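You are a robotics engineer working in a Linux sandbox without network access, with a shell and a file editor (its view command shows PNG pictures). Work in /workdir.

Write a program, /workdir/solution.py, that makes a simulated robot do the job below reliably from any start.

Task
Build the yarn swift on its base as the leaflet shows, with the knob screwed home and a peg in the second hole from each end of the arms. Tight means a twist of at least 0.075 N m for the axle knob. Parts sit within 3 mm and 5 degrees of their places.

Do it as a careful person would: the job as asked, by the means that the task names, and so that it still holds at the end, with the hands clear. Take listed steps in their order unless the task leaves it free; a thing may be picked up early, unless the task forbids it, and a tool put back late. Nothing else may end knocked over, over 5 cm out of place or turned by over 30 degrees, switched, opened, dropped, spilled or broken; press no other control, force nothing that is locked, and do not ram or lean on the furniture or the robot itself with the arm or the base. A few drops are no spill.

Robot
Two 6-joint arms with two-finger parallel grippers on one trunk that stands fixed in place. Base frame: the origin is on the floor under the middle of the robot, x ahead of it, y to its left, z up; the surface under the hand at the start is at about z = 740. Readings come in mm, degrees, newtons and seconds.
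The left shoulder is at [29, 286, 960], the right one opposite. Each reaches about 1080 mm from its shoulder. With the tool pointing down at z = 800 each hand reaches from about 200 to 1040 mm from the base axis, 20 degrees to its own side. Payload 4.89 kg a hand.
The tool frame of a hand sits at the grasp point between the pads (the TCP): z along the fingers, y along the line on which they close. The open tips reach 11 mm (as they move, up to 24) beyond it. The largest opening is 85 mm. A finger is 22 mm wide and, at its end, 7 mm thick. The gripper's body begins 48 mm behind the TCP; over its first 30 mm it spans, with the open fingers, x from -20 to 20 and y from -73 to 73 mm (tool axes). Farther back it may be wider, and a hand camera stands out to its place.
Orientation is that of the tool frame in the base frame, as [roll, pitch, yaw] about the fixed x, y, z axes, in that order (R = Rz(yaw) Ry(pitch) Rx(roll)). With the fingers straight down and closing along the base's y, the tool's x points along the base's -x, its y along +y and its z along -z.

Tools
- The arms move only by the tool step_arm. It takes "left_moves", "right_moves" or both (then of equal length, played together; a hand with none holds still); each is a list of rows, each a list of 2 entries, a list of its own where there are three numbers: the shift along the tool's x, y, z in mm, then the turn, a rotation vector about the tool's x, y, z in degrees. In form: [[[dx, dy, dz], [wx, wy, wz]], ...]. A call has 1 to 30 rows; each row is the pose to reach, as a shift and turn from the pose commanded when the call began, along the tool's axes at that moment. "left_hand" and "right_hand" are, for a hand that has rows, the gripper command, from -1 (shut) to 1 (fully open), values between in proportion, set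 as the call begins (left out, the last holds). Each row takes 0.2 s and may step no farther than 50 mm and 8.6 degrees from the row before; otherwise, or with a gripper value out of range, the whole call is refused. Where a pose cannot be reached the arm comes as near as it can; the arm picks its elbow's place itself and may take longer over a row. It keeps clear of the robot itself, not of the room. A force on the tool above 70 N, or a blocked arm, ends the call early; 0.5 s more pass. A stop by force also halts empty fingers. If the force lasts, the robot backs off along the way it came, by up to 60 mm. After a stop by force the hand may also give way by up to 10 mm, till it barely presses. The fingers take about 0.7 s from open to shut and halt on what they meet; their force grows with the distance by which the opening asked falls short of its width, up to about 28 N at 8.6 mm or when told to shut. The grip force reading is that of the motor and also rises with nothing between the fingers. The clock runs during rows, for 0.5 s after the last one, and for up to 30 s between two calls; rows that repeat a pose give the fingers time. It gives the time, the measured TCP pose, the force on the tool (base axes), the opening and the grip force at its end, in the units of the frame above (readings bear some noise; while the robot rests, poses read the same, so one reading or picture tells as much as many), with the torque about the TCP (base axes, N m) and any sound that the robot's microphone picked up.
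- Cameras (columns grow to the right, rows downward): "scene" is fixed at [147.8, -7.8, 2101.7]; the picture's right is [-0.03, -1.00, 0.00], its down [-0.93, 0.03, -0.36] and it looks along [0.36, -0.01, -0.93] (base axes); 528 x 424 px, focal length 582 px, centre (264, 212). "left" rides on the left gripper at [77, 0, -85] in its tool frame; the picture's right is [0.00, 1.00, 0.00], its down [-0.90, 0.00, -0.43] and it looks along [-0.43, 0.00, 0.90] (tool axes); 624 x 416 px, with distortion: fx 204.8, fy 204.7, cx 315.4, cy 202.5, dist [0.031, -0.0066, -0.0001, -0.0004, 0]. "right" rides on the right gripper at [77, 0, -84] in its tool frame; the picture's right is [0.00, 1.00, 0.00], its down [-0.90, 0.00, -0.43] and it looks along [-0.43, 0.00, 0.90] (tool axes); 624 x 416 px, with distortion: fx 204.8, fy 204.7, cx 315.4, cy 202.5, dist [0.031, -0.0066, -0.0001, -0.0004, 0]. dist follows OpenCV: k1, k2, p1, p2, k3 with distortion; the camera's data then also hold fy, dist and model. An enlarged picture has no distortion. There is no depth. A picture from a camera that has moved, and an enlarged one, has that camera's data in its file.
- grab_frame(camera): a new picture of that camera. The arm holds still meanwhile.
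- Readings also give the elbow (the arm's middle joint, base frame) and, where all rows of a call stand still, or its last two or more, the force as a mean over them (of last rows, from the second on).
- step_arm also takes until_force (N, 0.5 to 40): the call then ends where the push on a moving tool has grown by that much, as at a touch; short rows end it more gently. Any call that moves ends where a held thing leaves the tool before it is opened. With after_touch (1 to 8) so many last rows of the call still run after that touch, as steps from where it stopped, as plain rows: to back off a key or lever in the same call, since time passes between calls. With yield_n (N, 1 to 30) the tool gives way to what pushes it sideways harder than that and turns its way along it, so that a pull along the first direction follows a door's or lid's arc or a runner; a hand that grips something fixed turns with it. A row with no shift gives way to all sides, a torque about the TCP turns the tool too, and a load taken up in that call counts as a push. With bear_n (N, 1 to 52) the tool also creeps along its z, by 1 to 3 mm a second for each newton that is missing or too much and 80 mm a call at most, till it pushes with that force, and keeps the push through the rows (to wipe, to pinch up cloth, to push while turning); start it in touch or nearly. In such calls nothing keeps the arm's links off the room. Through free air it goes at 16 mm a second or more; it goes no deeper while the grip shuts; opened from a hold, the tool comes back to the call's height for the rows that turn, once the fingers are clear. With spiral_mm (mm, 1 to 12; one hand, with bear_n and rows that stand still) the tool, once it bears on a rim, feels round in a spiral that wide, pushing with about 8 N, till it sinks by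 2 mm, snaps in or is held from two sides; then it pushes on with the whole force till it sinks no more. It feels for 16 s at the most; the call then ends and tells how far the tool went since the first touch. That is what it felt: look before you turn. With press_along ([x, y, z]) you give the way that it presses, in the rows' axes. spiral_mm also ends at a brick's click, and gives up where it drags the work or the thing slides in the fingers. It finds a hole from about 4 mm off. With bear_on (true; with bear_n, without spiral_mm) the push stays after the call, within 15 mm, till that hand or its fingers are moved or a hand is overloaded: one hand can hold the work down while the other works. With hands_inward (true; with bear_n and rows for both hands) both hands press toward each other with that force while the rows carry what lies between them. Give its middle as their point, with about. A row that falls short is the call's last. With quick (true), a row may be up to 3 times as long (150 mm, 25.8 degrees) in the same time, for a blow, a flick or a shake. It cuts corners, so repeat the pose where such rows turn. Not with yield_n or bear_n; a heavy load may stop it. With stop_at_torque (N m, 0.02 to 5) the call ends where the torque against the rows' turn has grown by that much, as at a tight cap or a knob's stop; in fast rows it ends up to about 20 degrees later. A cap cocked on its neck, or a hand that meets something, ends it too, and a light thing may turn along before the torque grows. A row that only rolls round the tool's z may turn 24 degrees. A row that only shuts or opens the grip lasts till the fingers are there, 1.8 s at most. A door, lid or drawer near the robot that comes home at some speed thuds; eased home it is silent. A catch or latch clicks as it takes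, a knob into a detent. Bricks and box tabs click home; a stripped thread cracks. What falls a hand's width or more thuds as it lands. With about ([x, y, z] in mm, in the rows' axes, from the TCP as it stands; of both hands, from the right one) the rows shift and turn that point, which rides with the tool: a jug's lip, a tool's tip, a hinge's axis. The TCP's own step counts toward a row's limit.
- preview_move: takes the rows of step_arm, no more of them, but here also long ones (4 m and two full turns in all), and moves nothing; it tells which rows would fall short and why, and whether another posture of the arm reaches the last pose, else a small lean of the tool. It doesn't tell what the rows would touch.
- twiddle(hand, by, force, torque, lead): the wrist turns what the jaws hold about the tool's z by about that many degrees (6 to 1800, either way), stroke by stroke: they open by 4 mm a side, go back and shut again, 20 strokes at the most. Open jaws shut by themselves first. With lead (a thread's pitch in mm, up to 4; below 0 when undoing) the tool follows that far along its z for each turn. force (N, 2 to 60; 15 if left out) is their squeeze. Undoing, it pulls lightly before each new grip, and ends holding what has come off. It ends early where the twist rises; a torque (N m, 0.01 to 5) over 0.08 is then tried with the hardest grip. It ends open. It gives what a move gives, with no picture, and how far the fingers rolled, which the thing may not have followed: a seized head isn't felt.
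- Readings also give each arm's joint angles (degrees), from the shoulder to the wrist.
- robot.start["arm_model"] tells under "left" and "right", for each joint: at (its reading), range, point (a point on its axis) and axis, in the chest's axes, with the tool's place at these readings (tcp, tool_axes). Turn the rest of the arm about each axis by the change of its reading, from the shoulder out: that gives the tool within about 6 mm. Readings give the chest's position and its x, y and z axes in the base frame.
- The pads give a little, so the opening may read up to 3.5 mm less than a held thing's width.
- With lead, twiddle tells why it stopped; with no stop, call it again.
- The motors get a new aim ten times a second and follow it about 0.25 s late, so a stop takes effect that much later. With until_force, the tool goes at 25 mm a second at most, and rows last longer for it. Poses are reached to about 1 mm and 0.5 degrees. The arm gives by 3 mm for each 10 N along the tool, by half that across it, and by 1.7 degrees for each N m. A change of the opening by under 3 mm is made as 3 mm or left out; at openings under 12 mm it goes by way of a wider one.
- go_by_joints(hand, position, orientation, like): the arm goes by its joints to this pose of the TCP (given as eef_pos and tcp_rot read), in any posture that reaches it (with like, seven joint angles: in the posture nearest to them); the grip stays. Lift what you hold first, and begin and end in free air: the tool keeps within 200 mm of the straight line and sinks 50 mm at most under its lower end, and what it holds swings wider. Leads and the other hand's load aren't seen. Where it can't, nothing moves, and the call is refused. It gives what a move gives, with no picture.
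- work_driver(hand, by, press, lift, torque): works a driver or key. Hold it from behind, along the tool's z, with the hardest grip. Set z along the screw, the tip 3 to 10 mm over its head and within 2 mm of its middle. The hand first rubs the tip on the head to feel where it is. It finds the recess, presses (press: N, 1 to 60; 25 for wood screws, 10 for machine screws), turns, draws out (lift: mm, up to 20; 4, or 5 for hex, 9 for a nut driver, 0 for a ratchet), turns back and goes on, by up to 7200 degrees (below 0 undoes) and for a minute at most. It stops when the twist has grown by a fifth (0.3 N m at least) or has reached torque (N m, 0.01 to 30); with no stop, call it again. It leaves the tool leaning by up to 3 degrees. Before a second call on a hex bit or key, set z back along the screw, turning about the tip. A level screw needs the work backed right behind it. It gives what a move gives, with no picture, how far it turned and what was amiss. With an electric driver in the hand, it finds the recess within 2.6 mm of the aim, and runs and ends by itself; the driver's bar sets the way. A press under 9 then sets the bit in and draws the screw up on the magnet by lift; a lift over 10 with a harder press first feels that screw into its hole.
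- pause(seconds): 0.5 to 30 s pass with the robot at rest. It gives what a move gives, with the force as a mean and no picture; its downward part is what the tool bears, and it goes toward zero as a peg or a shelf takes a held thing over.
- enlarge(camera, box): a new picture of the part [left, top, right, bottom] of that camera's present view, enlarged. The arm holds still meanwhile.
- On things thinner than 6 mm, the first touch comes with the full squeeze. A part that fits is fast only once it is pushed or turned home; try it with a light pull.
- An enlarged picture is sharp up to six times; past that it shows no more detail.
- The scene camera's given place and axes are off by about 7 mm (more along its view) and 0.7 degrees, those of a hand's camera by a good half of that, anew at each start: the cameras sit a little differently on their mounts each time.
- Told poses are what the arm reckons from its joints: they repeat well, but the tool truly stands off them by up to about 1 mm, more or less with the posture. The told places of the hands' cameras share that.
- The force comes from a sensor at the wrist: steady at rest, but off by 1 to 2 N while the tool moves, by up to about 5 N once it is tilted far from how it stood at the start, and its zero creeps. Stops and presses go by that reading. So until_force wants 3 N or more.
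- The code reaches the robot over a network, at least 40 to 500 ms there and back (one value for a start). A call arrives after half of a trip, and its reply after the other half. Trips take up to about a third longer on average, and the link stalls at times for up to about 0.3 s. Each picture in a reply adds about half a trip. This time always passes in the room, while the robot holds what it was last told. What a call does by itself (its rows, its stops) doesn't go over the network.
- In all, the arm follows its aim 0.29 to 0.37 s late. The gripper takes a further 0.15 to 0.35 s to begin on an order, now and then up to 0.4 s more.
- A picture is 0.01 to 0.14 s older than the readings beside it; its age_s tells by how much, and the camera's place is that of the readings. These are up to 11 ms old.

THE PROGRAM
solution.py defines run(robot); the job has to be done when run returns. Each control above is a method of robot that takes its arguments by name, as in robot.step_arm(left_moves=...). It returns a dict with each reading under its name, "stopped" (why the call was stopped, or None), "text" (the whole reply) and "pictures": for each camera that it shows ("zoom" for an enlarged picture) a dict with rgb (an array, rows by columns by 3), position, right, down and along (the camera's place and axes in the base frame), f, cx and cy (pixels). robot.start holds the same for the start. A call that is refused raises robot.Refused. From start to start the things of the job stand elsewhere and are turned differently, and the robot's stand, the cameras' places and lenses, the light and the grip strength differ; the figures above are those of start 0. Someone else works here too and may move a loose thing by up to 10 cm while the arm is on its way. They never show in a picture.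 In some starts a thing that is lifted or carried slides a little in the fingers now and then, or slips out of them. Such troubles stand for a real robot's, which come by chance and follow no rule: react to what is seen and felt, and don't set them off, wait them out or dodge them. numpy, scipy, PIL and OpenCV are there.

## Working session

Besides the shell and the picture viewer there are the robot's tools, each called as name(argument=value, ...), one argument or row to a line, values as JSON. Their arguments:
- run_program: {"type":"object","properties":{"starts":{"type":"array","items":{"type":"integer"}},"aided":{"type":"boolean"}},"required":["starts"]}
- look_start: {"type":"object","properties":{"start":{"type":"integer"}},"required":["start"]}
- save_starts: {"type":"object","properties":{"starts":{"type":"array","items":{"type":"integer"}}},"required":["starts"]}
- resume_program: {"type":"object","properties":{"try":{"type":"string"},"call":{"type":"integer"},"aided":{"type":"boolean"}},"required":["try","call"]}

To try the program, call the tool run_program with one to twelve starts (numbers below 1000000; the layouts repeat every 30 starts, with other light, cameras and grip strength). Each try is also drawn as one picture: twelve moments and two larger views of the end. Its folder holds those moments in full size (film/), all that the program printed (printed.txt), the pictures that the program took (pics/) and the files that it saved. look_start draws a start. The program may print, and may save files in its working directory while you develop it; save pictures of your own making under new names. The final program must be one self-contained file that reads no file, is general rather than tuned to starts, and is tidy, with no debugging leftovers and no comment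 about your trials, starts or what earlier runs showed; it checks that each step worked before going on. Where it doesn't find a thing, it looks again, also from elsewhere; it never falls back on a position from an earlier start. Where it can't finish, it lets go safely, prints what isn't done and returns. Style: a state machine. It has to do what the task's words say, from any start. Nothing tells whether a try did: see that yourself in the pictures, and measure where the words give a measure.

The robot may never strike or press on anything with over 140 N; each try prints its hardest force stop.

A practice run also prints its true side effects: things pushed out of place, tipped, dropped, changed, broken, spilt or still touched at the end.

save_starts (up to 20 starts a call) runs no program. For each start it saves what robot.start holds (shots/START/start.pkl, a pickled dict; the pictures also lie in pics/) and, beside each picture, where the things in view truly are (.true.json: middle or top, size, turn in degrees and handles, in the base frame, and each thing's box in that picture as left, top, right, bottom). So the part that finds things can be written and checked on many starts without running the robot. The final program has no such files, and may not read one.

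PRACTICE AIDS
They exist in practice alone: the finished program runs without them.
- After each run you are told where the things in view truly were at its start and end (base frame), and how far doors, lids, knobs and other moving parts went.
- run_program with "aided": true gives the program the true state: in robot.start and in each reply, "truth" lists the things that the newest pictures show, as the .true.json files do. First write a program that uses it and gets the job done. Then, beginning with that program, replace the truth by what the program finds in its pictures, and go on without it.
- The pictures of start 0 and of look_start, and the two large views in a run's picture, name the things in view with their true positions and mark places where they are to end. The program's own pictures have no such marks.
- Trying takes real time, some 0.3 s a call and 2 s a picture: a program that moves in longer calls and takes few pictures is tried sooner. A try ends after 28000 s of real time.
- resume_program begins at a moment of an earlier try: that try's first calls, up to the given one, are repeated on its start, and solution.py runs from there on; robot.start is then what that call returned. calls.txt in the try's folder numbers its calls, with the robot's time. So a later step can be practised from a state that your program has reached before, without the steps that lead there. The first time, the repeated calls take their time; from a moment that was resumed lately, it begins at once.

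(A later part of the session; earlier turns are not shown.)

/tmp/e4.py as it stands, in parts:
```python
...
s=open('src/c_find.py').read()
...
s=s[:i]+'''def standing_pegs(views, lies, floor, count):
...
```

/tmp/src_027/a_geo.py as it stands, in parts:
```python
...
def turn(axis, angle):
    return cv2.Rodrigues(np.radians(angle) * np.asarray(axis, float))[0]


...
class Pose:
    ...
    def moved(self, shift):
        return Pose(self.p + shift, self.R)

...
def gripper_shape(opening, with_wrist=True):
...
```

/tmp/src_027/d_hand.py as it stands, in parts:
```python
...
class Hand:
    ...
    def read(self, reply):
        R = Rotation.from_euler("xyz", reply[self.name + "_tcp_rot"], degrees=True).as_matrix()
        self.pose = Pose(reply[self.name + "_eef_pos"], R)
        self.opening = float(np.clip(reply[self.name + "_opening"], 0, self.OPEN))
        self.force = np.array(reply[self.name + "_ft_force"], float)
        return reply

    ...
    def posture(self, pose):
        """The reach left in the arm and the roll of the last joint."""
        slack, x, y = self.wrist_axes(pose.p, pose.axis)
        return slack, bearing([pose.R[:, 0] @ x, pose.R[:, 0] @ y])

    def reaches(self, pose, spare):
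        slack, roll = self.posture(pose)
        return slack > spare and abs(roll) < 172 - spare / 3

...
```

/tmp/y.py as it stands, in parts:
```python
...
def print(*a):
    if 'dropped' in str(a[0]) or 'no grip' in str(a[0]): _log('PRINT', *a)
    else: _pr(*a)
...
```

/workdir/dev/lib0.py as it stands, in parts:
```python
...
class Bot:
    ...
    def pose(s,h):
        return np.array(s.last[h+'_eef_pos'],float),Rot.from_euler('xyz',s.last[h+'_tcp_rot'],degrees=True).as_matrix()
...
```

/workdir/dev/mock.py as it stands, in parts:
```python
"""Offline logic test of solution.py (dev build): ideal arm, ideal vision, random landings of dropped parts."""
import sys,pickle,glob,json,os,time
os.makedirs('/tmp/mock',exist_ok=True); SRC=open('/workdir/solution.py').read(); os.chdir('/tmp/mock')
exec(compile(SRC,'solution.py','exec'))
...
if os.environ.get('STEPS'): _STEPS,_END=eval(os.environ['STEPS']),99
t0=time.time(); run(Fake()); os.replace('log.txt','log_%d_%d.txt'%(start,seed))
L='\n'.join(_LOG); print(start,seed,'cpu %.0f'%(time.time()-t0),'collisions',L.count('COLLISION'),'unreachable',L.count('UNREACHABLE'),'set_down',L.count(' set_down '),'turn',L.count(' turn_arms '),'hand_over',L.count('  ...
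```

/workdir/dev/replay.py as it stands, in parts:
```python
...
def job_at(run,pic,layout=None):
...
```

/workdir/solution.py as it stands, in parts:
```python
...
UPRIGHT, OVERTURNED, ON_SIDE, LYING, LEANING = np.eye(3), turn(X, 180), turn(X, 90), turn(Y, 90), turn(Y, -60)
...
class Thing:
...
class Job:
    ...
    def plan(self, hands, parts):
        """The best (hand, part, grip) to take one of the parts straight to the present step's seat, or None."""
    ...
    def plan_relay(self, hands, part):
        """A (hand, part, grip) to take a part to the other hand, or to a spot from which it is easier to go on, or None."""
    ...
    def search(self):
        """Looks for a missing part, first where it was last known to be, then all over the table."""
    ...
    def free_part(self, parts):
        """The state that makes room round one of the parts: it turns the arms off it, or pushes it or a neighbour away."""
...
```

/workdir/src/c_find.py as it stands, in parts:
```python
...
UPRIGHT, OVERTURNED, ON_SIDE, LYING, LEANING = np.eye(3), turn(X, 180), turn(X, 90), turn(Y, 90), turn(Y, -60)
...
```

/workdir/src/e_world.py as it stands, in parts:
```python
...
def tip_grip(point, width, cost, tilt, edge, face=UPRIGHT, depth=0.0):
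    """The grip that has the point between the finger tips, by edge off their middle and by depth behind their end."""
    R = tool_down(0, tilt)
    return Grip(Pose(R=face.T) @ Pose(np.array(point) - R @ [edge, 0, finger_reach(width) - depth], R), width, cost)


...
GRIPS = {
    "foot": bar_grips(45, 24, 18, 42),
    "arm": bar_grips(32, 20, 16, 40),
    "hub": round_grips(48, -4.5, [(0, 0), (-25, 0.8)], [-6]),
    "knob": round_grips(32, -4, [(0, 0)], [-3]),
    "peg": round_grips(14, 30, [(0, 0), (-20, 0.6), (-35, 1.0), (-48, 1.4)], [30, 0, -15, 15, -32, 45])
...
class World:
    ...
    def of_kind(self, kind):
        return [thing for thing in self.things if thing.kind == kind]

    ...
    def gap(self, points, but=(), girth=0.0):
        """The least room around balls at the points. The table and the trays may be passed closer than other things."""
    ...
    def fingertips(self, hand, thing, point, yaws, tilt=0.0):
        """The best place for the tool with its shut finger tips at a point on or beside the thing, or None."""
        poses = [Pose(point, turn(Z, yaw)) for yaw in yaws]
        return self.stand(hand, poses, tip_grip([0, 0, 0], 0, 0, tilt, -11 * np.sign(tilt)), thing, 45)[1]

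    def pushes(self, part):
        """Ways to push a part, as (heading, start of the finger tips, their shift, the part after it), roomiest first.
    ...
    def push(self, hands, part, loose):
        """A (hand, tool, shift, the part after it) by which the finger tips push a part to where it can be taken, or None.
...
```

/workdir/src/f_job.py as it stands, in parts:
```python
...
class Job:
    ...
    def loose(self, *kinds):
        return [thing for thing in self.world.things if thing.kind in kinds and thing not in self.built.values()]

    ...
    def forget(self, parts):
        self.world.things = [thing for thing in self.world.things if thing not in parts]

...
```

```bash
cd /workdir && kill -INT 8908; sleep 5; tail -n 12 /tmp/m1.txt | cut -c1-200; grep -n "LANDS\|DROP\|PRINT\|plan \|==" /tmp/mock/log_13_3.txt | tail -n 40 | cut -c1-150; echo; grep -n "LANDS\|DROP\|PRINT\|plan \|==" /tmp/mock/log_4_4.txt | sed -n '/DROP peg 3/,$p' | head -n 40 | cut -c1-150; grep "LANDS" /tmp/mock/log_4_4.txt
```

```text
373:[536 697s] == peg 4 choose right pic 179
374:[536 697s] == peg 4 inspect right pic 179
376:[540 701s] == peg 4 choose right pic 181
377:[540 701s] PRINT peg 4: no hand gets at the part
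378:[540 701s] == peg 4 recover right pic 181
379:[544 706s] == peg 4 remeasure right pic 181
386:[548 710s] == peg 4 choose right pic 183
387:[548 710s] == peg 4 inspect right pic 183
389:[552 715s] == peg 4 choose right pic 185
390:[552 715s] PRINT peg 4: no hand gets at the part
391:[552 715s] == peg 4 recover right pic 185
392:[556 720s] == peg 4 remeasure right pic 185
399:[560 724s] == peg 4 choose right pic 187
400:[560 724s] == peg 4 inspect right pic 187
402:[564 729s] == peg 4 choose right pic 189
403:[564 729s] PRINT peg 4: no hand gets at the part
404:[564 729s] == peg 4 recover right pic 189
405:[568 733s] == peg 4 remeasure right pic 189
412:[572 738s] == peg 4 choose right pic 191
413:[572 738s] == peg 4 inspect right pic 191
415:[576 743s] == peg 4 choose right pic 193
416:[576 743s] PRINT peg 4: no hand gets at the part
417:[576 743s] == peg 4 recover right pic 193
418:[580 747s] == peg 4 remeasure right pic 193
425:[584 752s] == peg 4 choose right pic 195
426:[584 752s] == peg 4 inspect right pic 195
428:[588 757s] == peg 4 choose right pic 197
429:[588 757s] PRINT peg 4: no hand gets at the part
430:[588 757s] == peg 4 recover right pic 197
431:[592 761s] == peg 4 remeasure right pic 197
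438:[596 766s] == peg 4 choose right pic 199
439:[596 766s] == peg 4 inspect right pic 199
441:[600 770s] == peg 4 choose right pic 201
442:[600 770s] PRINT peg 4: no hand gets at the part
443:[600 770s] == peg 4 recover right pic 201
444:[604 775s] == peg 4 remeasure right pic 201
451:[608 779s] == peg 4 choose right pic 203
452:[608 779s] == peg 4 inspect right pic 203
454:[612 784s] == peg 4 give_up right pic 205
455:[612 784s] PRINT Not done: peg 4, yarn rest 1, yarn rest 2, yarn rest 3, yarn rest 4

280:[456 560s]   DROP peg 3 [546.18  97.51 939.23]
281:[456 560s] PRINT peg 3: dropped
282:[456 560s] == peg 3 recover left pic 155
283:[458 563s] == peg 3 search left pic 155
293:[474 578s] == peg 3 choose left pic 163
294:[474 578s] == peg 3 inspect left pic 163
296:[478 580s] == peg 3 choose left pic 165
297:[478 580s] == peg 3 push left pic 165
300:[485 598s] == peg 3 search right pic 165
318:[536 658s] == peg 3 take_stock left pic 189
320:[546 672s] == peg 3 choose left pic 193
321:[546 672s] == peg 3 search left pic 193
339:[598 735s] == peg 3 take_stock left pic 217
341:[608 749s] == peg 3 choose left pic 221
342:[608 749s] == peg 3 search left pic 221
360:[660 812s] == peg 3 give_up left pic 245
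361:[660 812s] PRINT Not done: peg 3, peg 4, yarn rest 1, yarn rest 2, yarn rest 3, yarn rest 4
[60 81s]   LANDS foot [701.1  259.69 752.3 ] y4.0 ax[ 0. -0.]
[117 144s]   LANDS hub [796.11  45.73 757.8 ] y-41.7 ax[0. 0.]
[199 237s]   LANDS arm [714.06 500.73 758.3 ] y-5.4 ax[-0. -0.]v
[298 357s]   LANDS peg [779.98 -30.03 747.3 ] y115.2 ax[-24.4  51.8]
[356 433s]   LANDS peg [ 862.14 -215.57  747.3 ] y-87.3 ax[  2.7 -57.2]
[454 557s]   LANDS peg [638.63 179.49 747.3 ] y-122.5 ax[-30.8 -48.3]
```

```bash
cd /workdir && grep -n "LANDS" /tmp/mock/log_13_3.txt | cut -c1-120; ls -la /tmp/mock/*.pkl; cat > /tmp/f.py <<'EOF'
for f in ('vis','scene','replay'): exec(open('dev/%s.py'%f).read())
J=job_at('028_start163',50); W=J.world
print([(t.kind,t.pose.p.round().tolist()) for t in W.things])
pegs=W.of_kind('peg'); J.forget(pegs[1:]); part=pegs[0]
part.pose=Pose([986.64,-247.37,747.3],turn(Z,-73.8)@LYING)
H=J.hands[1]; loose=J.loose(*GRIPS)
t0=time.time()
for tilt in (0,-35,-45):
  for angle,start,shift,after in W.pushes(part):
    tool=W.fingertips(H,part,start,angle+np.arange(0,360,90),tilt)
    g=tip_grip([0,0,0],0,0,tilt,-11*np.sign(tilt))
    sl=[round(H.posture((Pose(start,turn(Z,angle+y))@g.tool).moved(45*Z))[0]) for y in (0,90,180,270)]
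    print(tilt,round(angle),start.round(),shift.round(),sl,tool and (round(W.gap(tool.moved(shift)(gripper_shape(0).skin),loose),1),H.reaches(tool.moved(shift+45*Z),5)))
print(time.time()-t0)
EOF
python /tmp/f.py
```

```text
35:[85 114s]   LANDS hub [ 646.97 -247.58  765.8 ] y85.3 ax[0. 0.]
143:[250 339s]   LANDS peg [907.77 -99.05 755.3 ] y-12.5 ax[ 55.9 -12.4]
183:[308 405s]   LANDS peg [ 986.64 -247.37  747.3 ] y-73.8 ax[ 16. -55.]
252:[406 531s]   LANDS peg [721.88 -29.51 747.3 ] y-176.4 ax[-57.2  -3.6]
-rw-r--r-- 1 agent agent 385602 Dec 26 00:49 /tmp/mock/shots.pkl
[('base', [803.0, 99.0, 752.0]), ('leaflet', [1041.0, 90.0, 740.0]), ('foot', [802.0, 99.0, 752.0]), ('arm', [800.0, 500.0, 757.0]), ('arm', [804.0, 99.0, 809.0]), ('hub', [803.0, 99.0, 782.0]), ('knob', [658.0, -308.0, 758.0]), ('peg', [884.0, -234.0, 807.0]), ('peg', [887.0, -280.0, 807.0]), ('peg', [881.0, -188.0, 807.0]), ('peg', [878.0, -142.0, 807.0]), ('rest', [805.0, -177.0, 755.0]), ('rest', [808.0, -244.0, 755.0]), ('rest', [707.0, -158.0, 756.0]), ('rest', [743.0, -261.0, 755.0]), ('arm tray', [805.0, 432.0, 749.0]), ('fittings tray', [768.0, -219.0, 748.0])]
0 -74 [ 973. -176.  746.] [-26. -38.   0.] [-24, -24, -24, -24] None
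0 -74 [ 963. -177.  746.] [ -9. -45.   0.] [-14, -14, -14, -14] None
0 -74 [ 960. -179.  746.] [ 42. -19.   0.] [-11, -11, -11, -11] None
0 -74 [ 969. -176.  746.] [ 32. -33.   0.] [-20, -20, -20, -20] None
0 106 [1000. -316.  746.] [26. 38.  0.] [-25, -25, -25, -25] None
0 106 [1009. -314.  746.] [ 9. 45.  0.] [-34, -34, -34, -34] None
0 106 [1012. -313.  746.] [-42.  19.   0.] [-38, -38, -38, -38] None
0 106 [1004. -316.  746.] [-32.  33.   0.] [-28, -28, -28, -28] None
-35 -74 [ 973. -176.  746.] [-26. -38.   0.] [-28, 109, -38, -187] (np.float64(23.1), True)
-35 -74 [ 963. -177.  746.] [ -9. -45.   0.] [-19, 119, -28, -178] (np.float64(23.1), True)
-35 -74 [ 960. -179.  746.] [ 42. -19.   0.] [-15, 123, -25, -174] (np.float64(23.1), True)
-35 -74 [ 969. -176.  746.] [ 32. -33.   0.] [-25, 113, -34, -184] (np.float64(23.1), True)
-35 106 [1000. -316.  746.] [26. 38.  0.] [-63, -185, -7, 107] (np.float64(23.1), True)
-35 106 [1009. -314.  746.] [ 9. 45.  0.] [-72, -195, -17, 98] (np.float64(23.1), True)
-35 106 [1012. -313.  746.] [-42.  19.   0.] [-75, -198, -20, 94] (np.float64(23.1), True)
-35 106 [1004. -316.  746.] [-32.  33.   0.] [-66, -189, -11, 104] (np.float64(23.1), True)
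-45 -74 [ 973. -176.  746.] [-26. -38.   0.] [-32, 134, -47, -233] (np.float64(22.5), True)
-45 -74 [ 963. -177.  746.] [ -9. -45.   0.] [-23, 144, -37, -224] (np.float64(23.1), True)
-45 -74 [ 960. -179.  746.] [ 42. -19.   0.] [-19, 147, -34, -220] (np.float64(-37.1), True)
-45 -74 [ 969. -176.  746.] [ 32. -33.   0.] [-29, 138, -43, -230] (np.float64(-37.1), True)
-45 106 [1000. -316.  746.] [26. 38.  0.] [-79, -231, -6, 132] (np.float64(-34.9), True)
-45 106 [1009. -314.  746.] [ 9. 45.  0.] [-88, -241, -16, 122] (np.float64(-37.1), True)
-45 106 [1012. -313.  746.] [-42.  19.   0.] [-91, -244, -19, 119] (np.float64(23.1), True)
-45 106 [1004. -316.  746.] [-32.  33.   0.] [-82, -235, -10, 128] (np.float64(23.1), True)
0.2351224422454834
```

```bash
cd /workdir && cat >> /tmp/f.py <<'EOF'
t0=time.time(); r=W.push(J.hands[::-1],part,loose); print(r and (r[0].name,ps(r[1]),r[2],ps(r[3].pose)),time.time()-t0)
EOF
python /tmp/f.py | tail -n 1; grep -n "refit peg\|suspects" /tmp/mock/log_13_3.txt | tail -n 3 | cut -c1-250;  grep -n "leaflet\|calibrate" /tmp/mock/log_13_3.txt | cut -c1-200; grep -n "BUG" /tmp/mock/log_13_3.txt | head -3
```

```text
('right', '[ 955.57 -180.53  771.67] yaw -163.80 ax [31.56  9.17]', array([ 42.09, -18.56,   0.  ]), '[1003.35 -273.31  747.3 ] yaw -101.33 ax [-11.26 -56.18]') 2.2854156494140625
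427:[588 757s]   refit peg True s0.75 n200 [0.75, 0.75, 0.75, 0.75, 0.75, 0.75, 0.75, 0.75, 0.1, 0.1, 0.1, 0.1, 0.75, 0.75, 0.1, 0.1, 0.1, 0.1, 0.1, 0.1] [ 986.64 -247.37  747.3 ] y-73.8 ax[ 16. -55.] d [0. 0. 0.] 
440:[600 770s]   refit peg True s0.75 n200 [0.75, 0.75, 0.75, 0.75, 0.75, 0.75, 0.75, 0.75, 0.1, 0.1, 0.1, 0.1, 0.75, 0.75, 0.1, 0.1, 0.1, 0.1, 0.1, 0.1] [ 986.64 -247.37  747.3 ] y-73.8 ax[ 16. -55.] d [0. 0. 0.] 
453:[612 784s]   refit peg True s0.75 n200 [0.75, 0.75, 0.75, 0.75, 0.75, 0.75, 0.75, 0.75, 0.1, 0.1, 0.1, 0.1, 0.75, 0.75, 0.1, 0.1, 0.1, 0.1, 0.1, 0.1] [ 986.64 -247.37  747.3 ] y-73.8 ax[ 16. -55.] d [0. 0. 0.] 
3:[18 25s]   calibrate True [0.75, 0.75] [802. 100. 752.] y-90.0 ax[0. 0.] [0. 0. 0.] [0. 0. 0.] cast [0. 0.]
4:[22 29s]   leaflet ['[1017.   60.  740.] y-8.7 ax[-49.    7.5]']
6:[38 56s]   calibrate True [0.75, 0.75] [802. 100. 752.] y-90.0 ax[0. 0.] [0. 0. 0.] [0. 0. 0.] cast [0. 0.]
```

```bash
cd /workdir && grep -n "== peg 4 choose" runs/*start{13,43,73}/log.txt | head -3; cat > /tmp/f.py <<'EOF'
for f in ('vis','scene','replay'): exec(open('dev/%s.py'%f).read())
import re
f=[f for f in sorted(glob.glob('runs/*start73/log.txt')) if '== peg 4 choose' in open(f).read()][-1]
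pic=int(re.search(r'== peg 4 choose \w+ pic (\d+)',open(f).read())[1])
J=job_at(f.split('/')[1],pic); W=J.world
J.forget(W.of_kind('leaflet')); W.things.append(Thing('leaflet',Pose([1017,60,740],turn(Z,-8.7)@LEANING)))
part=J.loose('peg')[0]
part.pose=Pose([986.64,-247.37,747.3],turn(Z,-73.8)@LYING)
print(J.step,[(t.kind,t.pose.p.round().tolist()) for t in W.things])
t0=time.time(); print(J.plan(J.hands,[part]),J.plan_relay(J.hands,part),time.time()-t0)
t0=time.time(); r=W.push(J.hands[::-1],part,J.loose(*GRIPS)); print(r and (r[0].name,ps(r[1]),r[2],ps(r[3].pose)),time.time()-t0)
t0=time.time(); print(J.free_part([part]).__name__,J.swivel,time.time()-t0)
EOF
python /tmp/f.py; grep -n "tilt, (angle" solution.py
```

```text
runs/016_start13/log.txt:182:[299 734s] == peg 4 choose right pic 98
runs/020_start43/log.txt:181:[299 776s] == peg 4 choose right pic 101
runs/021_start73/log.txt:171:[300 698s] == peg 4 choose right pic 95
8 [('base', [804.0, 101.0, 752.0]), ('foot', [803.0, 101.0, 752.0]), ('arm', [803.0, 101.0, 809.0]), ('arm', [801.0, 100.0, 809.0]), ('hub', [804.0, 101.0, 782.0]), ('knob', [804.0, 101.0, 831.0]), ('peg', [891.0, 8.0, 859.0]), ('peg', [987.0, -247.0, 747.0]), ('peg', [895.0, 192.0, 859.0]), ('peg', [710.0, 194.0, 858.0]), ('rest', [742.0, -261.0, 755.0]), ('rest', [807.0, -245.0, 755.0]), ('rest', [805.0, -177.0, 755.0]), ('rest', [707.0, -158.0, 756.0]), ('arm tray', [806.0, 433.0, 749.0]), ('fittings tray', [767.0, -220.0, 749.0]), ('leaflet', [1017.0, 60.0, 740.0])]
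None None 1.4904255867004395
('right', '[ 955.57 -180.53  771.67] yaw -163.80 ax [31.56  9.17]', array([ 42.09, -18.56,   0.  ]), '[1003.35 -273.31  747.3 ] yaw -101.33 ax [-11.26 -56.18]') 2.2789905071258545
push 0 8.689931631088257
1001:        for tilt, (angle, start, shift, after), hand in itertools.product((0, -35), self.pushes(part), hands):
```

```bash
cd /workdir && ls -la /tmp/mock/log_13_3.txt; grep -n "push" /tmp/mock/log_13_3.txt | head; ps aux --sort=-%cpu | head -3 | cut -c1-150; cat /tmp/m1.txt | tail -n 20 | cut -c1-200
```

```text
-rw-r--r-- 1 agent agent 40596 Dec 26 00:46 /tmp/mock/log_13_3.txt
USER       PID %CPU %MEM    VSZ   RSS TTY      STAT START   TIME COMMAND
root         1  0.4  0.3  66612 14452 ?        S<Ll Dec25   3:28 /process_api --firecracker-init --addr 0.0.0.0:2024 --max-ws-buffer-size 32768 --bloc
```

```bash
cd /workdir && kill 8908; sed -i 's/^import sys,pickle,glob,json,os,time$/import sys,pickle,glob,json,os,time,signal\ndef _alarm(*a):\n    import traceback; traceback.print_stack(limit=9); raise KeyboardInterrupt\nsignal.signal(signal.SIGALRM,_alarm); signal.alarm(int(os.environ.get("LIMIT",500)))/' dev/mock.py && sed -i "s#os.makedirs('/tmp/mock',exist_ok=True)#D='/tmp/mock/%s'%'_'.join(sys.argv[1:3]); os.makedirs(D,exist_ok=True)#; s#os.chdir('/tmp/mock')#os.chdir(D)#; s#os.replace('log.txt','log_#os.replace('log.txt','../log_#" dev/mock.py && LIMIT=280 python dev/mock.py 13 3 2>&1 | tail -n 24 | cut -c1-200;  grep -n "LANDS\|DROP\|PRINT\|plan \|==" /tmp/mock/log_13_3.txt | tail -n 24 | cut -c1-150
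```

```text
The yarn swift is built.
13 3 cpu 243 collisions 0 unreachable 0 set_down 5 turn 2 hand_over 0 push 0
454:[709 949s] == yarn rest 4 inspect right pic 236
456:[713 955s]   plan right rest [ 805. -178.  755.] y-86.0 ax[0. 0.] grip 3
457:[713 955s] == yarn rest 4 grasp right pic 238
461:[720 966s] == yarn rest 4 align right pic 240
462:[722 967s]   LANDS rest [836.81 -64.96 747.3 ] y-105.8 ax[0. 0.]
463:[724 970s]   DROP yarn rest 4 [803.64 -69.82 940.33]
464:[724 970s] PRINT yarn rest 4: dropped
465:[724 970s] == yarn rest 4 recover right pic 240
466:[725 972s] == yarn rest 4 search right pic 240
476:[741 986s] == yarn rest 4 choose right pic 248
477:[741 986s] == yarn rest 4 inspect right pic 248
479:[745 989s]   plan right rest [836.81 -64.96 747.3 ] y-105.8 ax[0. 0.] grip 2
480:[745 989s] == yarn rest 4 grasp right pic 250
484:[752 999s] == yarn rest 4 align right pic 252
488:[759 1005s] == yarn rest 4 insert right pic 255
490:[760 1011s] == yarn rest 4 release right pic 255
491:[763 1014s] == yarn rest 4 check right pic 255
493:[767 1018s] == last look choose right pic 257
494:[767 1018s] == last look remeasure right pic 257
501:[771 1024s] == last look review right pic 259
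502:[771 1024s] == last look turn_arms right pic 259
506:[781 1043s] == last look remeasure left pic 260
513:[785 1047s] == last look review left pic 262
523:[790 1054s] PRINT The yarn swift is built.
```

```bash
cd /workdir && grep -n "self.plan(\|plan_relay(\|relay_spot(\|can_right(" src/f_job.py && sed -n '/    def plan(self/,/    def tool_at_seat/p' src/f_job.py
```

```text
247:    def plan_relay(self, hands, part):
254:            if cost < np.inf and (self.wrong_face(part, grip.tool) or self.relay_spot(hand, part, grip, 14)):
258:    def relay_spot(self, hand, part, grip, margin):
270:                    if tool and (self.can_right(part) if upright and lie is LYING else self.plan(self.hands, [part])):
276:    def can_right(self, part):
406:        plan = self.plan(self.hands, parts)
411:            plan = plan or self.plan_relay(self.hands, part)
423:                if self.plan(self.hands, [self.part]) or self.plan_relay(self.hands, self.part):
456:        plan = self.plan([self.hand], [part])
457:        self.relay = plan is None and self.plan(self.hands, self.loose(part.kind)) is None
459:            plan = self.plan_relay([self.hand], part)
524:        tool = self.relay_spot(hand, part, Grip(hand.hold.inv(), self.grip.width), 4)
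    def plan(self, hands, parts):
        """The best (hand, part, grip) to take one of the parts straight to the present step's seat, or None."""
        seat, _, slide = self.seat(self.step)
        kind = parts[0].kind
        parts = [part for part in parts if not self.world.covered(part)]
        least, best = np.inf, None
        for hand, grip in itertools.product(hands, GRIPS[kind][:1] if kind == "knob" else GRIPS[kind]):
            if parts and grip.cost < least:
                put = grip.cost + self.world.stand(hand, equivalents(kind, seat), grip, parts[0], slide + 22, margin=9, play=0.3)[0]
                for part in parts:
                    cost = put + norm(part.pose.p - hand.shoulder) / 300
                    if cost < least:
                        cost += self.world.stand(hand, equivalents(kind, part.pose), grip, part)[0]
                        if cost < least:
                            least, best = cost, (hand, part, grip)
        return best

    def wrong_face(self, part, tool):
        """Whether a bar is held by another face than the one that ends on top; tool is in the bar's frame."""
        return part.kind in BARS and tool.axis[2] * (-1 if self.step == UPPER_ARM else 1) > -0.5

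    def plan_relay(self, hands, part):
        """A (hand, part, grip) to take a part to the other hand, or to a spot from which it is easier to go on, or None."""
        if self.world.covered(part):
            return None
        options = [(grip.cost + self.world.stand(hand, equivalents(part.kind, part.pose), grip, part)[0], hand, grip)
                   for hand in hands for grip in GRIPS[part.kind]]
        for cost, hand, grip in sorted(options, key=lambda option: option[0])[:8]:
            if cost < np.inf and (self.wrong_face(part, grip.tool) or self.relay_spot(hand, part, grip, 14)):
                return hand, part, grip
        return None

    def relay_spot(self, hand, part, grip, margin):
        """A pose of the tool that lays the part down where a hand can take it to its seat, or at least set it upright."""
        seat, before = self.seat(self.step)[0], part.pose
        upright = [] if part.kind == "peg" else [OVERTURNED if self.step == UPPER_ARM else UPRIGHT]
        held_from_top = grip.tool.axis[2] < -0.5
        lying = [] if part.kind in BARS or (upright and held_from_top) else [LYING]
        near = (seat.p + before.p) / 2
        try:
            for lie in upright + lying:
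                spots = (spot for spot in self.world.free_spots(part, lie, near) if norm(spot.p - before.p) > 20)
                for part.pose in itertools.islice(spots, 80):
                    tool = self.world.stand(hand, equivalents(part.kind, part.pose), grip, part, 120, margin, margin / 9)[1]
                    if tool and (self.can_right(part) if upright and lie is LYING else self.plan(self.hands, [part])):
                        return tool
            return None
        finally:
            part.pose = before

    def can_right(self, part):
        """Whether a hand can take a part that lies on its side slantwise from its top."""
        return any(self.world.stand(hand, equivalents(part.kind, part.pose), grip, part, margin=20, play=2.2)[1]
                   for hand in self.hands for grip in GRIPS[part.kind] if grip.tool.axis[2] < -0.5)

    def tool_at_seat(self):
```

```bash
cd /workdir; wc -l src/*; cat src/a_geo.py src/b_fit.py
```

```text
  310 src/a_geo.py
  149 src/b_fit.py
  150 src/c_find.py
  184 src/d_hand.py
  299 src/e_world.py
  746 src/f_job.py
 1838 total
"""Builds the yarn swift: cross foot, hub, two arms, knob, four pegs, four yarn rests.

The hand cameras find each part by its colour and outline and measure it by fitting its edges.
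A state machine then fetches the part, measures it in the fingers, sets it in place by touch
and looks whether it sits right. Lengths are in mm and angles in degrees.
"""
import collections
import contextlib
import functools
import itertools

import cv2
import numpy as np
from scipy.spatial.transform import Rotation

X, Y, Z = np.eye(3)
FLAT = np.array([1.0, 1.0, 0.0])


# ---------------------------------------------------------------- geometry

def norm(v):
    return float(np.linalg.norm(v))


def unit(v):
    return v / max(norm(v), 1e-9)


def turn(axis, angle):
    return cv2.Rodrigues(np.radians(angle) * np.asarray(axis, float))[0]


def turn_of(R):
    """The rotation vector of R."""
    return Rotation.from_matrix(R).as_rotvec(degrees=True)


def heading(angle):
    return np.array([np.cos(np.radians(angle)), np.sin(np.radians(angle)), 0.0])


def bearing(v):
    return float(np.degrees(np.arctan2(v[1], v[0])))


def wrap(angle, period=360.0):
    return (angle + period / 2) % period - period / 2


def angle_between(a, b):
    return float(np.degrees(np.arccos(np.clip(unit(a) @ unit(b), -1, 1))))


def swing(a, b):
    """The least rotation that takes direction a to direction b."""
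    axis = np.cross(a, b)
    if norm(axis) < 1e-6:
        axis = np.cross(a, X if abs(unit(a)[0]) < 0.9 else Y)
    return turn(unit(axis), angle_between(a, b))


def tool_down(yaw, tilt=0.0):
    """Fingers down with the camera behind them as seen along yaw; tilt lifts the camera over them."""
    return turn(Z, yaw) @ np.diag([-1.0, 1.0, -1.0]) @ turn(Y, tilt)


class Pose:
    def __init__(self, p=(0, 0, 0), R=None):
        self.p = np.array(p, float)
        self.R = np.eye(3) if R is None else np.array(R, float)

    def __matmul__(self, other):
        return Pose(self.p + self.R @ other.p, self.R @ other.R)

    def __call__(self, points):
        return np.asarray(points, float) @ self.R.T + self.p

    def local(self, points):
        return (np.asarray(points, float) - self.p) @ self.R

    def inv(self):
        return Pose(-self.R.T @ self.p, self.R.T)

    def moved(self, shift):
        return Pose(self.p + shift, self.R)

    @property
    def axis(self):
        return self.R[:, 2]

    @property
    def yaw(self):
        return bearing(self.R[:, 0])


class Shape:
    """A rigid thing as boxes and cylinders about its z axis, with sample points on its edges."""

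    def __init__(self):
        self.boxes, self.cylinders, self.limbs = [], [], []
        self.edges = np.zeros((0, 4, 3))
        self.skin = np.zeros((0, 3))

    def add_edges(self, points, tangents, face_a, face_b):
        block = np.stack(np.broadcast_arrays(points, tangents, face_a, face_b), axis=1)
        self.edges = np.concatenate([self.edges, block])

    def line(self, a, b, face_a, face_b, pitch=5.0):
        a, b = np.array(a, float), np.array(b, float)
        n = max(2, int(round(norm(b - a) / pitch)))
        along = (np.arange(n)[:, None] + 0.5) / n
        self.add_edges(a + along * (b - a), unit(b - a), unit(np.array(face_a, float)), unit(np.array(face_b, float)))

    def circle(self, radius, z, face_a, face_b, x=0.0, pitch=2.2):
        """Faces are given as (outward, upward) parts of their normals."""
        n = max(12, int(2 * np.pi * radius / pitch))
        a = np.arange(n) * 2 * np.pi / n
        out = np.stack([np.cos(a), np.sin(a), 0 * a], axis=1)
        faces = [(r * out + up * Z) / np.hypot(r, up) for r, up in (face_a, face_b)]
        self.add_edges(radius * out + [x, 0, z], np.cross(Z, out), *faces)

    def hole(self, radius, chamfer, z, up, x=0.0):
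        self.circle(radius + chamfer, z, (0, up), (0, up), x, pitch=1.8)
        self.circle(radius, z - up * chamfer, (-1, up), (-1, up), x, pitch=1.8)

    def box(self, low, high):
        low, high = np.array(low, float), np.array(high, float)
        self.boxes.append((low, high))
        counts = np.ceil((high - low) / 5).astype(int) + 1
        grid = np.stack(np.meshgrid(*map(np.linspace, low, high, counts)), axis=-1).reshape(-1, 3)
        outer = (np.isclose(grid, low) | np.isclose(grid, high)).any(axis=1)
        self.skin = np.concatenate([self.skin, grid[outer]])
        return self

    def cylinder(self, radius, z0, z1):
        self.cylinders.append((radius, z0, z1))
        self.limbs.append((radius, z0, z1))
        a = np.linspace(0, 2 * np.pi, max(8, int(radius * 1.5)), endpoint=False)
        for z in np.linspace(z0, z1, int(np.ceil((z1 - z0) / 5)) + 1):
            ring = np.stack([radius * np.cos(a), radius * np.sin(a), z + 0 * a], axis=1)
            self.skin = np.concatenate([self.skin, ring])
        return self

    def outline(self, eye):
        """Points and tangents of the edges that face the eye, all in the shape's own frame."""
        points, tangents, face_a, face_b = self.edges.transpose(1, 0, 2)
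        sight = eye - points
        sight /= np.linalg.norm(sight, axis=1, keepdims=True)
        facing = np.maximum((sight * face_a).sum(axis=1), (sight * face_b).sum(axis=1)) > 0.08
        points, tangents = [points[facing]], [tangents[facing]]
        away = np.hypot(eye[0], eye[1])
        for radius, z0, z1 in self.limbs:
            if away > 1.5 * radius:
                z = np.arange(z0 + 1.2, z1 - 1, 2.4)
                for side in (-1, 1):
                    out = heading(bearing(eye) + side * np.degrees(np.arccos(radius / away)))
                    points.append(radius * out + z[:, None] * Z)
                    tangents.append(np.tile(Z, (len(z), 1)))
        return np.concatenate(points), np.concatenate(tangents)

    def hides(self, eye, points, margin):
        """Which points lie behind the shape, grown by margin, as seen from the eye."""
        ray = points - eye
        ray[np.abs(ray) < 1e-9] = 1e-9
        hidden = np.zeros(len(points), bool)
        for low, high in self.boxes:
            a, b = (low - margin - eye) / ray, (high + margin - eye) / ray
            enter, leave = np.minimum(a, b).max(axis=1), np.maximum(a, b).min(axis=1)
            hidden |= (enter < leave) & (enter < 1) & (leave > 0)
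        for radius, z0, z1 in self.cylinders:
            a, b = (z0 - margin - eye[2]) / ray[:, 2], (z1 + margin - eye[2]) / ray[:, 2]
            square = (ray[:, :2] ** 2).sum(axis=1)
            middle = -(ray[:, :2] @ eye[:2]) / square
            half = middle ** 2 - (eye[:2] @ eye[:2] - (radius + margin) ** 2) / square
            root = np.sqrt(np.maximum(half, 0))
            enter, leave = np.maximum(np.minimum(a, b), middle - root), np.minimum(np.maximum(a, b), middle + root)
            hidden |= (half > 0) & (enter < leave) & (enter < 1) & (leave > 0)
        return hidden

    def distance(self, points):
        """Signed distance of points from the shape's surface."""
        best = np.full(len(points), np.inf)
        offsets = [np.maximum(low - points, points - high) for low, high in self.boxes]
        for radius, z0, z1 in self.cylinders:
            offsets.append(np.stack([np.hypot(points[:, 0], points[:, 1]) - radius,
                                     np.maximum(z0 - points[:, 2], points[:, 2] - z1)], axis=1))
        for d in offsets:
            best = np.minimum(best, np.linalg.norm(np.maximum(d, 0), axis=1) + np.minimum(d.max(axis=1), 0))
        return best


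def lap_bar(length, width, height, notch, up, holes=(), bevel=2.0):
    """A bar along x with a half-lap notch that opens to the side `up`; holes are (x, bore, chamfer)."""
    shape = Shape()
    l, w, h, n = length / 2, width / 2, height / 2 * up, notch / 2
    shape.box([-n, -w, min(0, -h)], [n, w, max(0, -h)])
    for s in (-1, 1):
        shape.box([min(s * n, s * l), -w, -abs(h)], [max(s * n, s * l), w, abs(h)])
        shape.line([-l, s * w, -h], [l, s * w, -h], s * Y, -up * Z)
        shape.line([-n, s * w, 0], [n, s * w, 0], s * Y, up * Z, pitch=3)
        shape.line([s * (n + bevel), -w, h], [s * (n + bevel), w, h], up * Z, up * Z, pitch=3)
        shape.line([s * n, -w, h - up * bevel], [s * n, w, h - up * bevel], up * Z - s * X, -s * X, pitch=3)
        for t in (-1, 1):
            shape.line([t * (n + bevel), s * w, h], [t * l, s * w, h], s * Y, up * Z)
            shape.line([s * l, -w, t * h], [s * l, w, t * h], s * X, t * up * Z, pitch=3)
            shape.line([s * l, t * w, -h], [s * l, t * w, h], s * X, t * Y, pitch=4)
            shape.line([s * n, t * w, 0], [s * n, t * w, h - up * bevel], t * Y, t * Y, pitch=3)
    for x, bore, chamfer in holes:
        shape.hole(bore, chamfer, h if x else 0, up, x)
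        shape.hole(bore, chamfer, -h, -up, x)
    return shape


def bored_disc(radius, height, bore, chamfer=1.0):
    shape = Shape().cylinder(radius, -height / 2, height / 2)
    for up in (-1, 1):
        shape.circle(radius - chamfer, up * height / 2, (0, up), (0, up))
        shape.circle(radius, up * (height / 2 - chamfer), (1, up), (1, 0))
        shape.hole(bore, chamfer, up * height / 2, up)
    return shape


def base_shape():
    shape = lap_bar(260, 45, 24, 46, 1).cylinder(4, 0, 77)
    shape.circle(3, 80, (0, 1), (0, 1), pitch=0.8)
    return shape


def knob_shape():
    shape = Shape().cylinder(16, -4, 6).cylinder(9, -10, -4)
    shape.cylinders.append((14.5, 6, 10))
    shape.circle(14, 10, (0, 1), (1, 1))
    shape.circle(16, 6, (1, 1), (1, 0))
    shape.circle(16, -3.8, (1, 0), (0, -1))
    shape.circle(8.5, -10, (1, -1), (0, -1))
    shape.hole(3.4, 0.8, -10, -1)
    return shape


def peg_shape():
    shape = Shape().cylinder(7, -39, 52).cylinder(4, -55, -39)
    shape.cylinders.append((5.5, 52, 56))
    shape.circle(4.05, 56, (0, 1), (1, 1), pitch=1.0)
    shape.circle(7, -39, (1, 0), (0, -1), pitch=1.2)
    shape.circle(4, -55, (1, 0), (1, -1), pitch=1.0)
    return shape


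def tray_shape(length):
    shape = Shape().box([-length / 2, -105, -8], [length / 2, 105, 0])
    for s in (-1, 1):
        l = length / 2
        shape.box([-l, s * 102 - 3, 0], [l, s * 102 + 3, 4]).box([s * (l - 3) - 3, -99, 0], [s * (l - 3) + 3, 99, 4])
        for inset in (0, 6):
            shape.line([inset - l, s * (105 - inset), 4], [l - inset, s * (105 - inset), 4], Z, Z, pitch=10)
            shape.line([s * (l - inset), inset - 105, 4], [s * (l - inset), 105 - inset, 4], Z, Z, pitch=10)
    return shape


def finger_reach(opening):
    """How far the finger tips stand beyond the TCP."""
    return float(np.sqrt(57.15 ** 2 - (opening / 2 - 5.5) ** 2) - 33)


@functools.cache
def gripper_shape(opening, with_wrist=True):
    half, tip = opening / 2, finger_reach(opening)
    shape = Shape()
    for s in (-1, 1):
        for x, y0, y1, z0, z1 in ((11, half, half + 7, tip - 6, tip), (11, half, half + 13, tip - 38, tip - 6),
                                  (14, half + 2, half + 31, tip - 54, tip - 38), (19.5, 6, half + 14, -76, tip - 43),
                                  (14, 30, max(half + 31, 62), -95, tip - 54)):
            shape.box([-x, min(s * y0, s * y1), z0], [x, max(s * y0, s * y1), z1])
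    shape.box([-20, -40, -102], [20, 40, -48])
    if with_wrist:
        shape.box([-55, -18, -119], [-31, 18, -83]).box([30, -25, -120], [98, 25, -82]).cylinder(40, -200, -102)
    return shape


def fittings_tray_shape():
    shape = tray_shape(310).box([95, -90, 0], [135, 90, 20])
    for s in (-1, 1):
        shape.line([115 + 20 * s, -90, 20], [115 + 20 * s, 90, 20], Z, Z)
        shape.line([95, 90 * s, 20], [135, 90 * s, 20], Z, Z)
    return shape


def leaflet_shape():
    """The sheet leans back; only its lower edge and corners are looked for."""
    shape = Shape().box([0, -210, -6], [300, 210, 0])
    shape.line([0, -210, 0], [0, 210, 0], Z, Z)
    for s in (-1, 1):
        shape.line([0, 210 * s, 0], [30, 210 * s, 0], Z, Z, pitch=2)
    return shape


ARM_HOLES = (70, 100, 130, 160)
SHAPES = {
    "base": base_shape(),
    "foot": lap_bar(260, 45, 24, 46, -1, [(0, 4.2, 0.8)]),
    "hub": bored_disc(24, 35, 4.5),
    "arm": lap_bar(360, 32, 20, 33, 1, [(0, 4.5, 1)] + [(s * x, 4.15, 0.8) for x in ARM_HOLES for s in (-1, 1)]),
    "knob": knob_shape(),
    "peg": peg_shape(),
    "rest": bored_disc(19, 14, 7.5),
    "arm tray": tray_shape(380),
    "fittings tray": fittings_tray_shape(),
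    "leaflet": leaflet_shape(),
}


# ---------------------------------------------------------------- pictures and edge fitting

def camera_pose(picture):
    axes = np.column_stack([picture["right"], picture["down"], picture["along"]])
    return Pose(picture["position"], Rotation.from_matrix(axes).as_matrix())


class View:
    """A picture of a hand camera. The mount is that camera's true pose in its told frame, cast its error of hue."""

    def __init__(self, picture, tool, opening, mount, cast):
        rgb = picture["rgb"]
        self.f, self.centre = float(picture["f"]), np.array([picture["cx"], picture["cy"]]) - 0.5
        if picture.get("dist") is not None:
            lens = np.array([[self.f, 0, self.centre[0]], [0, picture.get("fy", self.f), self.centre[1]], [0, 0, 1]])
            ideal = lens.copy()
            ideal[1, 1] = self.f
            rgb = cv2.undistort(rgb, lens, np.array(picture["dist"], float), None, ideal)
        self.rgb = rgb.astype(np.float32)
        self.tone = cv2.GaussianBlur(np.log(self.rgb + 40), (0, 0), 0.7)
        self.size = np.array(rgb.shape[1::-1])
        self.told, self.mount, self.cast = camera_pose(picture), mount, cast
        self.blockers = [(gripper_shape(round(opening), False), tool, 1.5)]

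    @property
    def camera(self):
        return self.told @ self.mount

    def ruddy(self):
        """The tone with its redness stressed: that sets a peg off from its shadow and from pale wood."""
        return np.dstack([self.tone, 3 * (self.tone[..., 0] - self.tone[..., 1])])

    def project(self, points):
        q = self.camera.local(points)
        return self.f * q[..., :2] / np.maximum(q[..., 2:], 1e-3) + self.centre

    def ray(self, pixel):
        return self.camera.R @ unit(np.append((np.asarray(pixel) - self.centre) / self.f, 1))

    def shows(self, points, others=(), border=3):
        """Which points lie in the picture, hidden neither by the hand nor by the other things."""
        pixels = self.project(points)
        seen = ((pixels > border) & (pixels < self.size - 1 - border)).all(axis=1)
        eye = self.camera.p
        points = points + 2.5 * (eye - points) / np.linalg.norm(eye - points, axis=1, keepdims=True)
        for shape, pose, margin in itertools.chain(self.blockers, ((s, p, -0.3) for s, p in others)):
            seen[seen] = ~shape.hides(pose.local(eye), pose.local(points[seen]), margin)
        return seen

    def sample(self, image, pixels):
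        pixels = pixels.astype(np.float32)
        return cv2.remap(image, pixels[..., 0], pixels[..., 1], cv2.INTER_LINEAR, borderMode=cv2.BORDER_REPLICATE)


class EdgeSearch:
    """The edges that a picture shows near the outline of a shape in a supposed pose."""

    KEPT = 5

    def __init__(self, view, shape, pose, reach, others):
        self.view = view
        points, tangents = shape.outline(pose.local(view.camera.p))
        seen = view.shows(pose(points), [(shape, pose), *others])
        points, tangents = points[seen], tangents[seen]
        self.scale = view.f / np.maximum(view.camera.local(pose(points))[:, 2], 20)
        pixels = view.project(pose(points))
        along = view.project(pose(points + 0.1 * tangents)) - pixels
        length = np.linalg.norm(along, axis=1)
        plain = length > 0.025 * self.scale
        self.points, self.pixels, self.scale = points[plain], pixels[plain], self.scale[plain]
        along = along[plain] / length[plain, None]
        self.normals = along[:, ::-1] * [1, -1]
        self.offsets = self.weights = np.zeros((0, self.KEPT))
        if len(self.points):
            self.find_edges(view.ruddy if shape is SHAPES["peg"] else view.tone, along, reach)

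    def find_edges(self, image, along, reach):
        span = int(np.clip(reach * np.median(self.scale), 4, 70)) + 2
        steps = np.arange(-span, span + 1)
        sideways = np.linspace(-1, 1, 5)[:, None] * np.clip(0.9 * self.scale, 1, 4)
        grid = self.pixels[:, None] + steps[:, None] * self.normals[:, None]
        profile = np.mean([self.view.sample(image, grid + (s[:, None] * along)[:, None]) for s in sideways], axis=0)
        slope = np.linalg.norm(profile[:, 2:] - profile[:, :-2], axis=2) / 2
        floor = 2.2 * np.percentile(slope, 30) + 0.003
        left, middle, right = slope[:, :-2], slope[:, 1:-1], slope[:, 2:]
        peaks = np.where((middle > left) & (middle >= right) & (middle > floor), middle, 0)
        best = np.argsort(-peaks, axis=1)[:, :self.KEPT]
        left, middle, right, peaks = (np.take_along_axis(a, best, axis=1) for a in (left, middle, right, peaks))
        self.offsets = steps[2:-2][best] + np.clip(0.5 * (right - left) / np.maximum(2 * middle - left - right, 1e-9), -1, 1)
        self.weights = np.maximum(peaks - 0.7 * floor, 0) / (peaks + 0.035)

    def misfit(self, pose, width):
        """For each point: how far it is off the edges within width of it (pixels), and their weight."""
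        shift = ((self.view.project(pose(self.points)) - self.pixels) * self.normals).sum(axis=1)
        gaps = shift[:, None] - self.offsets
        weights = self.weights * np.exp(-0.5 * (gaps / np.maximum(width * self.scale, 0.6)[:, None]) ** 2)
        total = weights.sum(axis=1)
        return (weights * gaps).sum(axis=1) / (total + 1e-9), total / (total + 0.15)

    def slopes(self, pose, pivot):
        """How the misfit changes with the shape's shift and turn about the pivot, and with the camera's mount."""
        camera, world = self.view.camera, pose(self.points)
        q = camera.local(world)
        g = np.column_stack([self.normals, -(self.normals * q[:, :2]).sum(axis=1) / q[:, 2]]) * self.view.f / q[:, 2:]
        w = g @ camera.R.T
        return np.hstack([w, np.radians(np.cross(world - pose(pivot), w)), -g, np.radians(np.cross(g, q))])


class Fit:
    """A pose, the share of its outline that lies on edges, and how many outline points were in view."""

    def __init__(self, pose, score, points):
        self.pose, self.score, self.points = pose, score, points


def fit_pose(views, shape, guess, spread, reach=4.0, others=(), frame=None, calibrate=False):
    """Fits a shape to the edges in the views. spread: how far it may be off the guess, in shift and turn
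    about the origin and axes of frame. With calibrate, the views' camera mount is fitted as well."""
    frame = frame or Pose(guess.p)
    pivot = guess.local(frame.p)
    prior = np.zeros((12, 12))
    prior[:6, :6] = np.kron(np.eye(2), frame.R.T) / np.array(spread, float)[:, None]
    prior[6:, 6:] = np.diag(1 / np.array([4, 4, 4, 0.5, 0.5, 0.5]))
    pose, mount, free = guess, views[0].mount, 12 if calibrate else 6
    while True:
        searches = [EdgeSearch(view, shape, pose, max(1.6 * reach, 1.5), others) for view in views]
        searches = [search for search in searches if len(search.points)]
        if not searches:
            return Fit(guess, 0.0, 0)
        for width in np.repeat(np.maximum(reach * np.array([0.6, 0.4, 0.25]), 0.2), 3):
            off = np.concatenate([pose(pivot) - frame.p, turn_of(pose.R @ guess.R.T), mount.p, turn_of(mount.R)])
            normal, pull = prior.T @ prior, prior.T @ prior @ off
            for search in searches:
                gaps, weights = search.misfit(pose, width)
                weights = weights / (np.maximum(width * search.scale, 0.6) * 2.5) ** 2
                slopes = search.slopes(pose, pivot)
                normal, pull = normal + slopes.T @ (slopes * weights[:, None]), pull + slopes.T @ (weights * gaps)
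            step = -np.linalg.solve(normal[:free, :free], pull[:free])
            pose = Pose(pose(pivot) + step[:3], turn(step[3:6], 1) @ pose.R) @ Pose(-pivot)
            if calibrate:
                moved = mount @ Pose(step[6:9], turn(step[9:], 1))
                mount.p, mount.R = moved.p, moved.R
        if reach <= 1.0:
            support = np.concatenate([search.misfit(pose, 0.3)[1] for search in searches])
            return Fit(pose, float(support.mean()), len(support))
        reach = max(reach * 0.4, 0.8)
```

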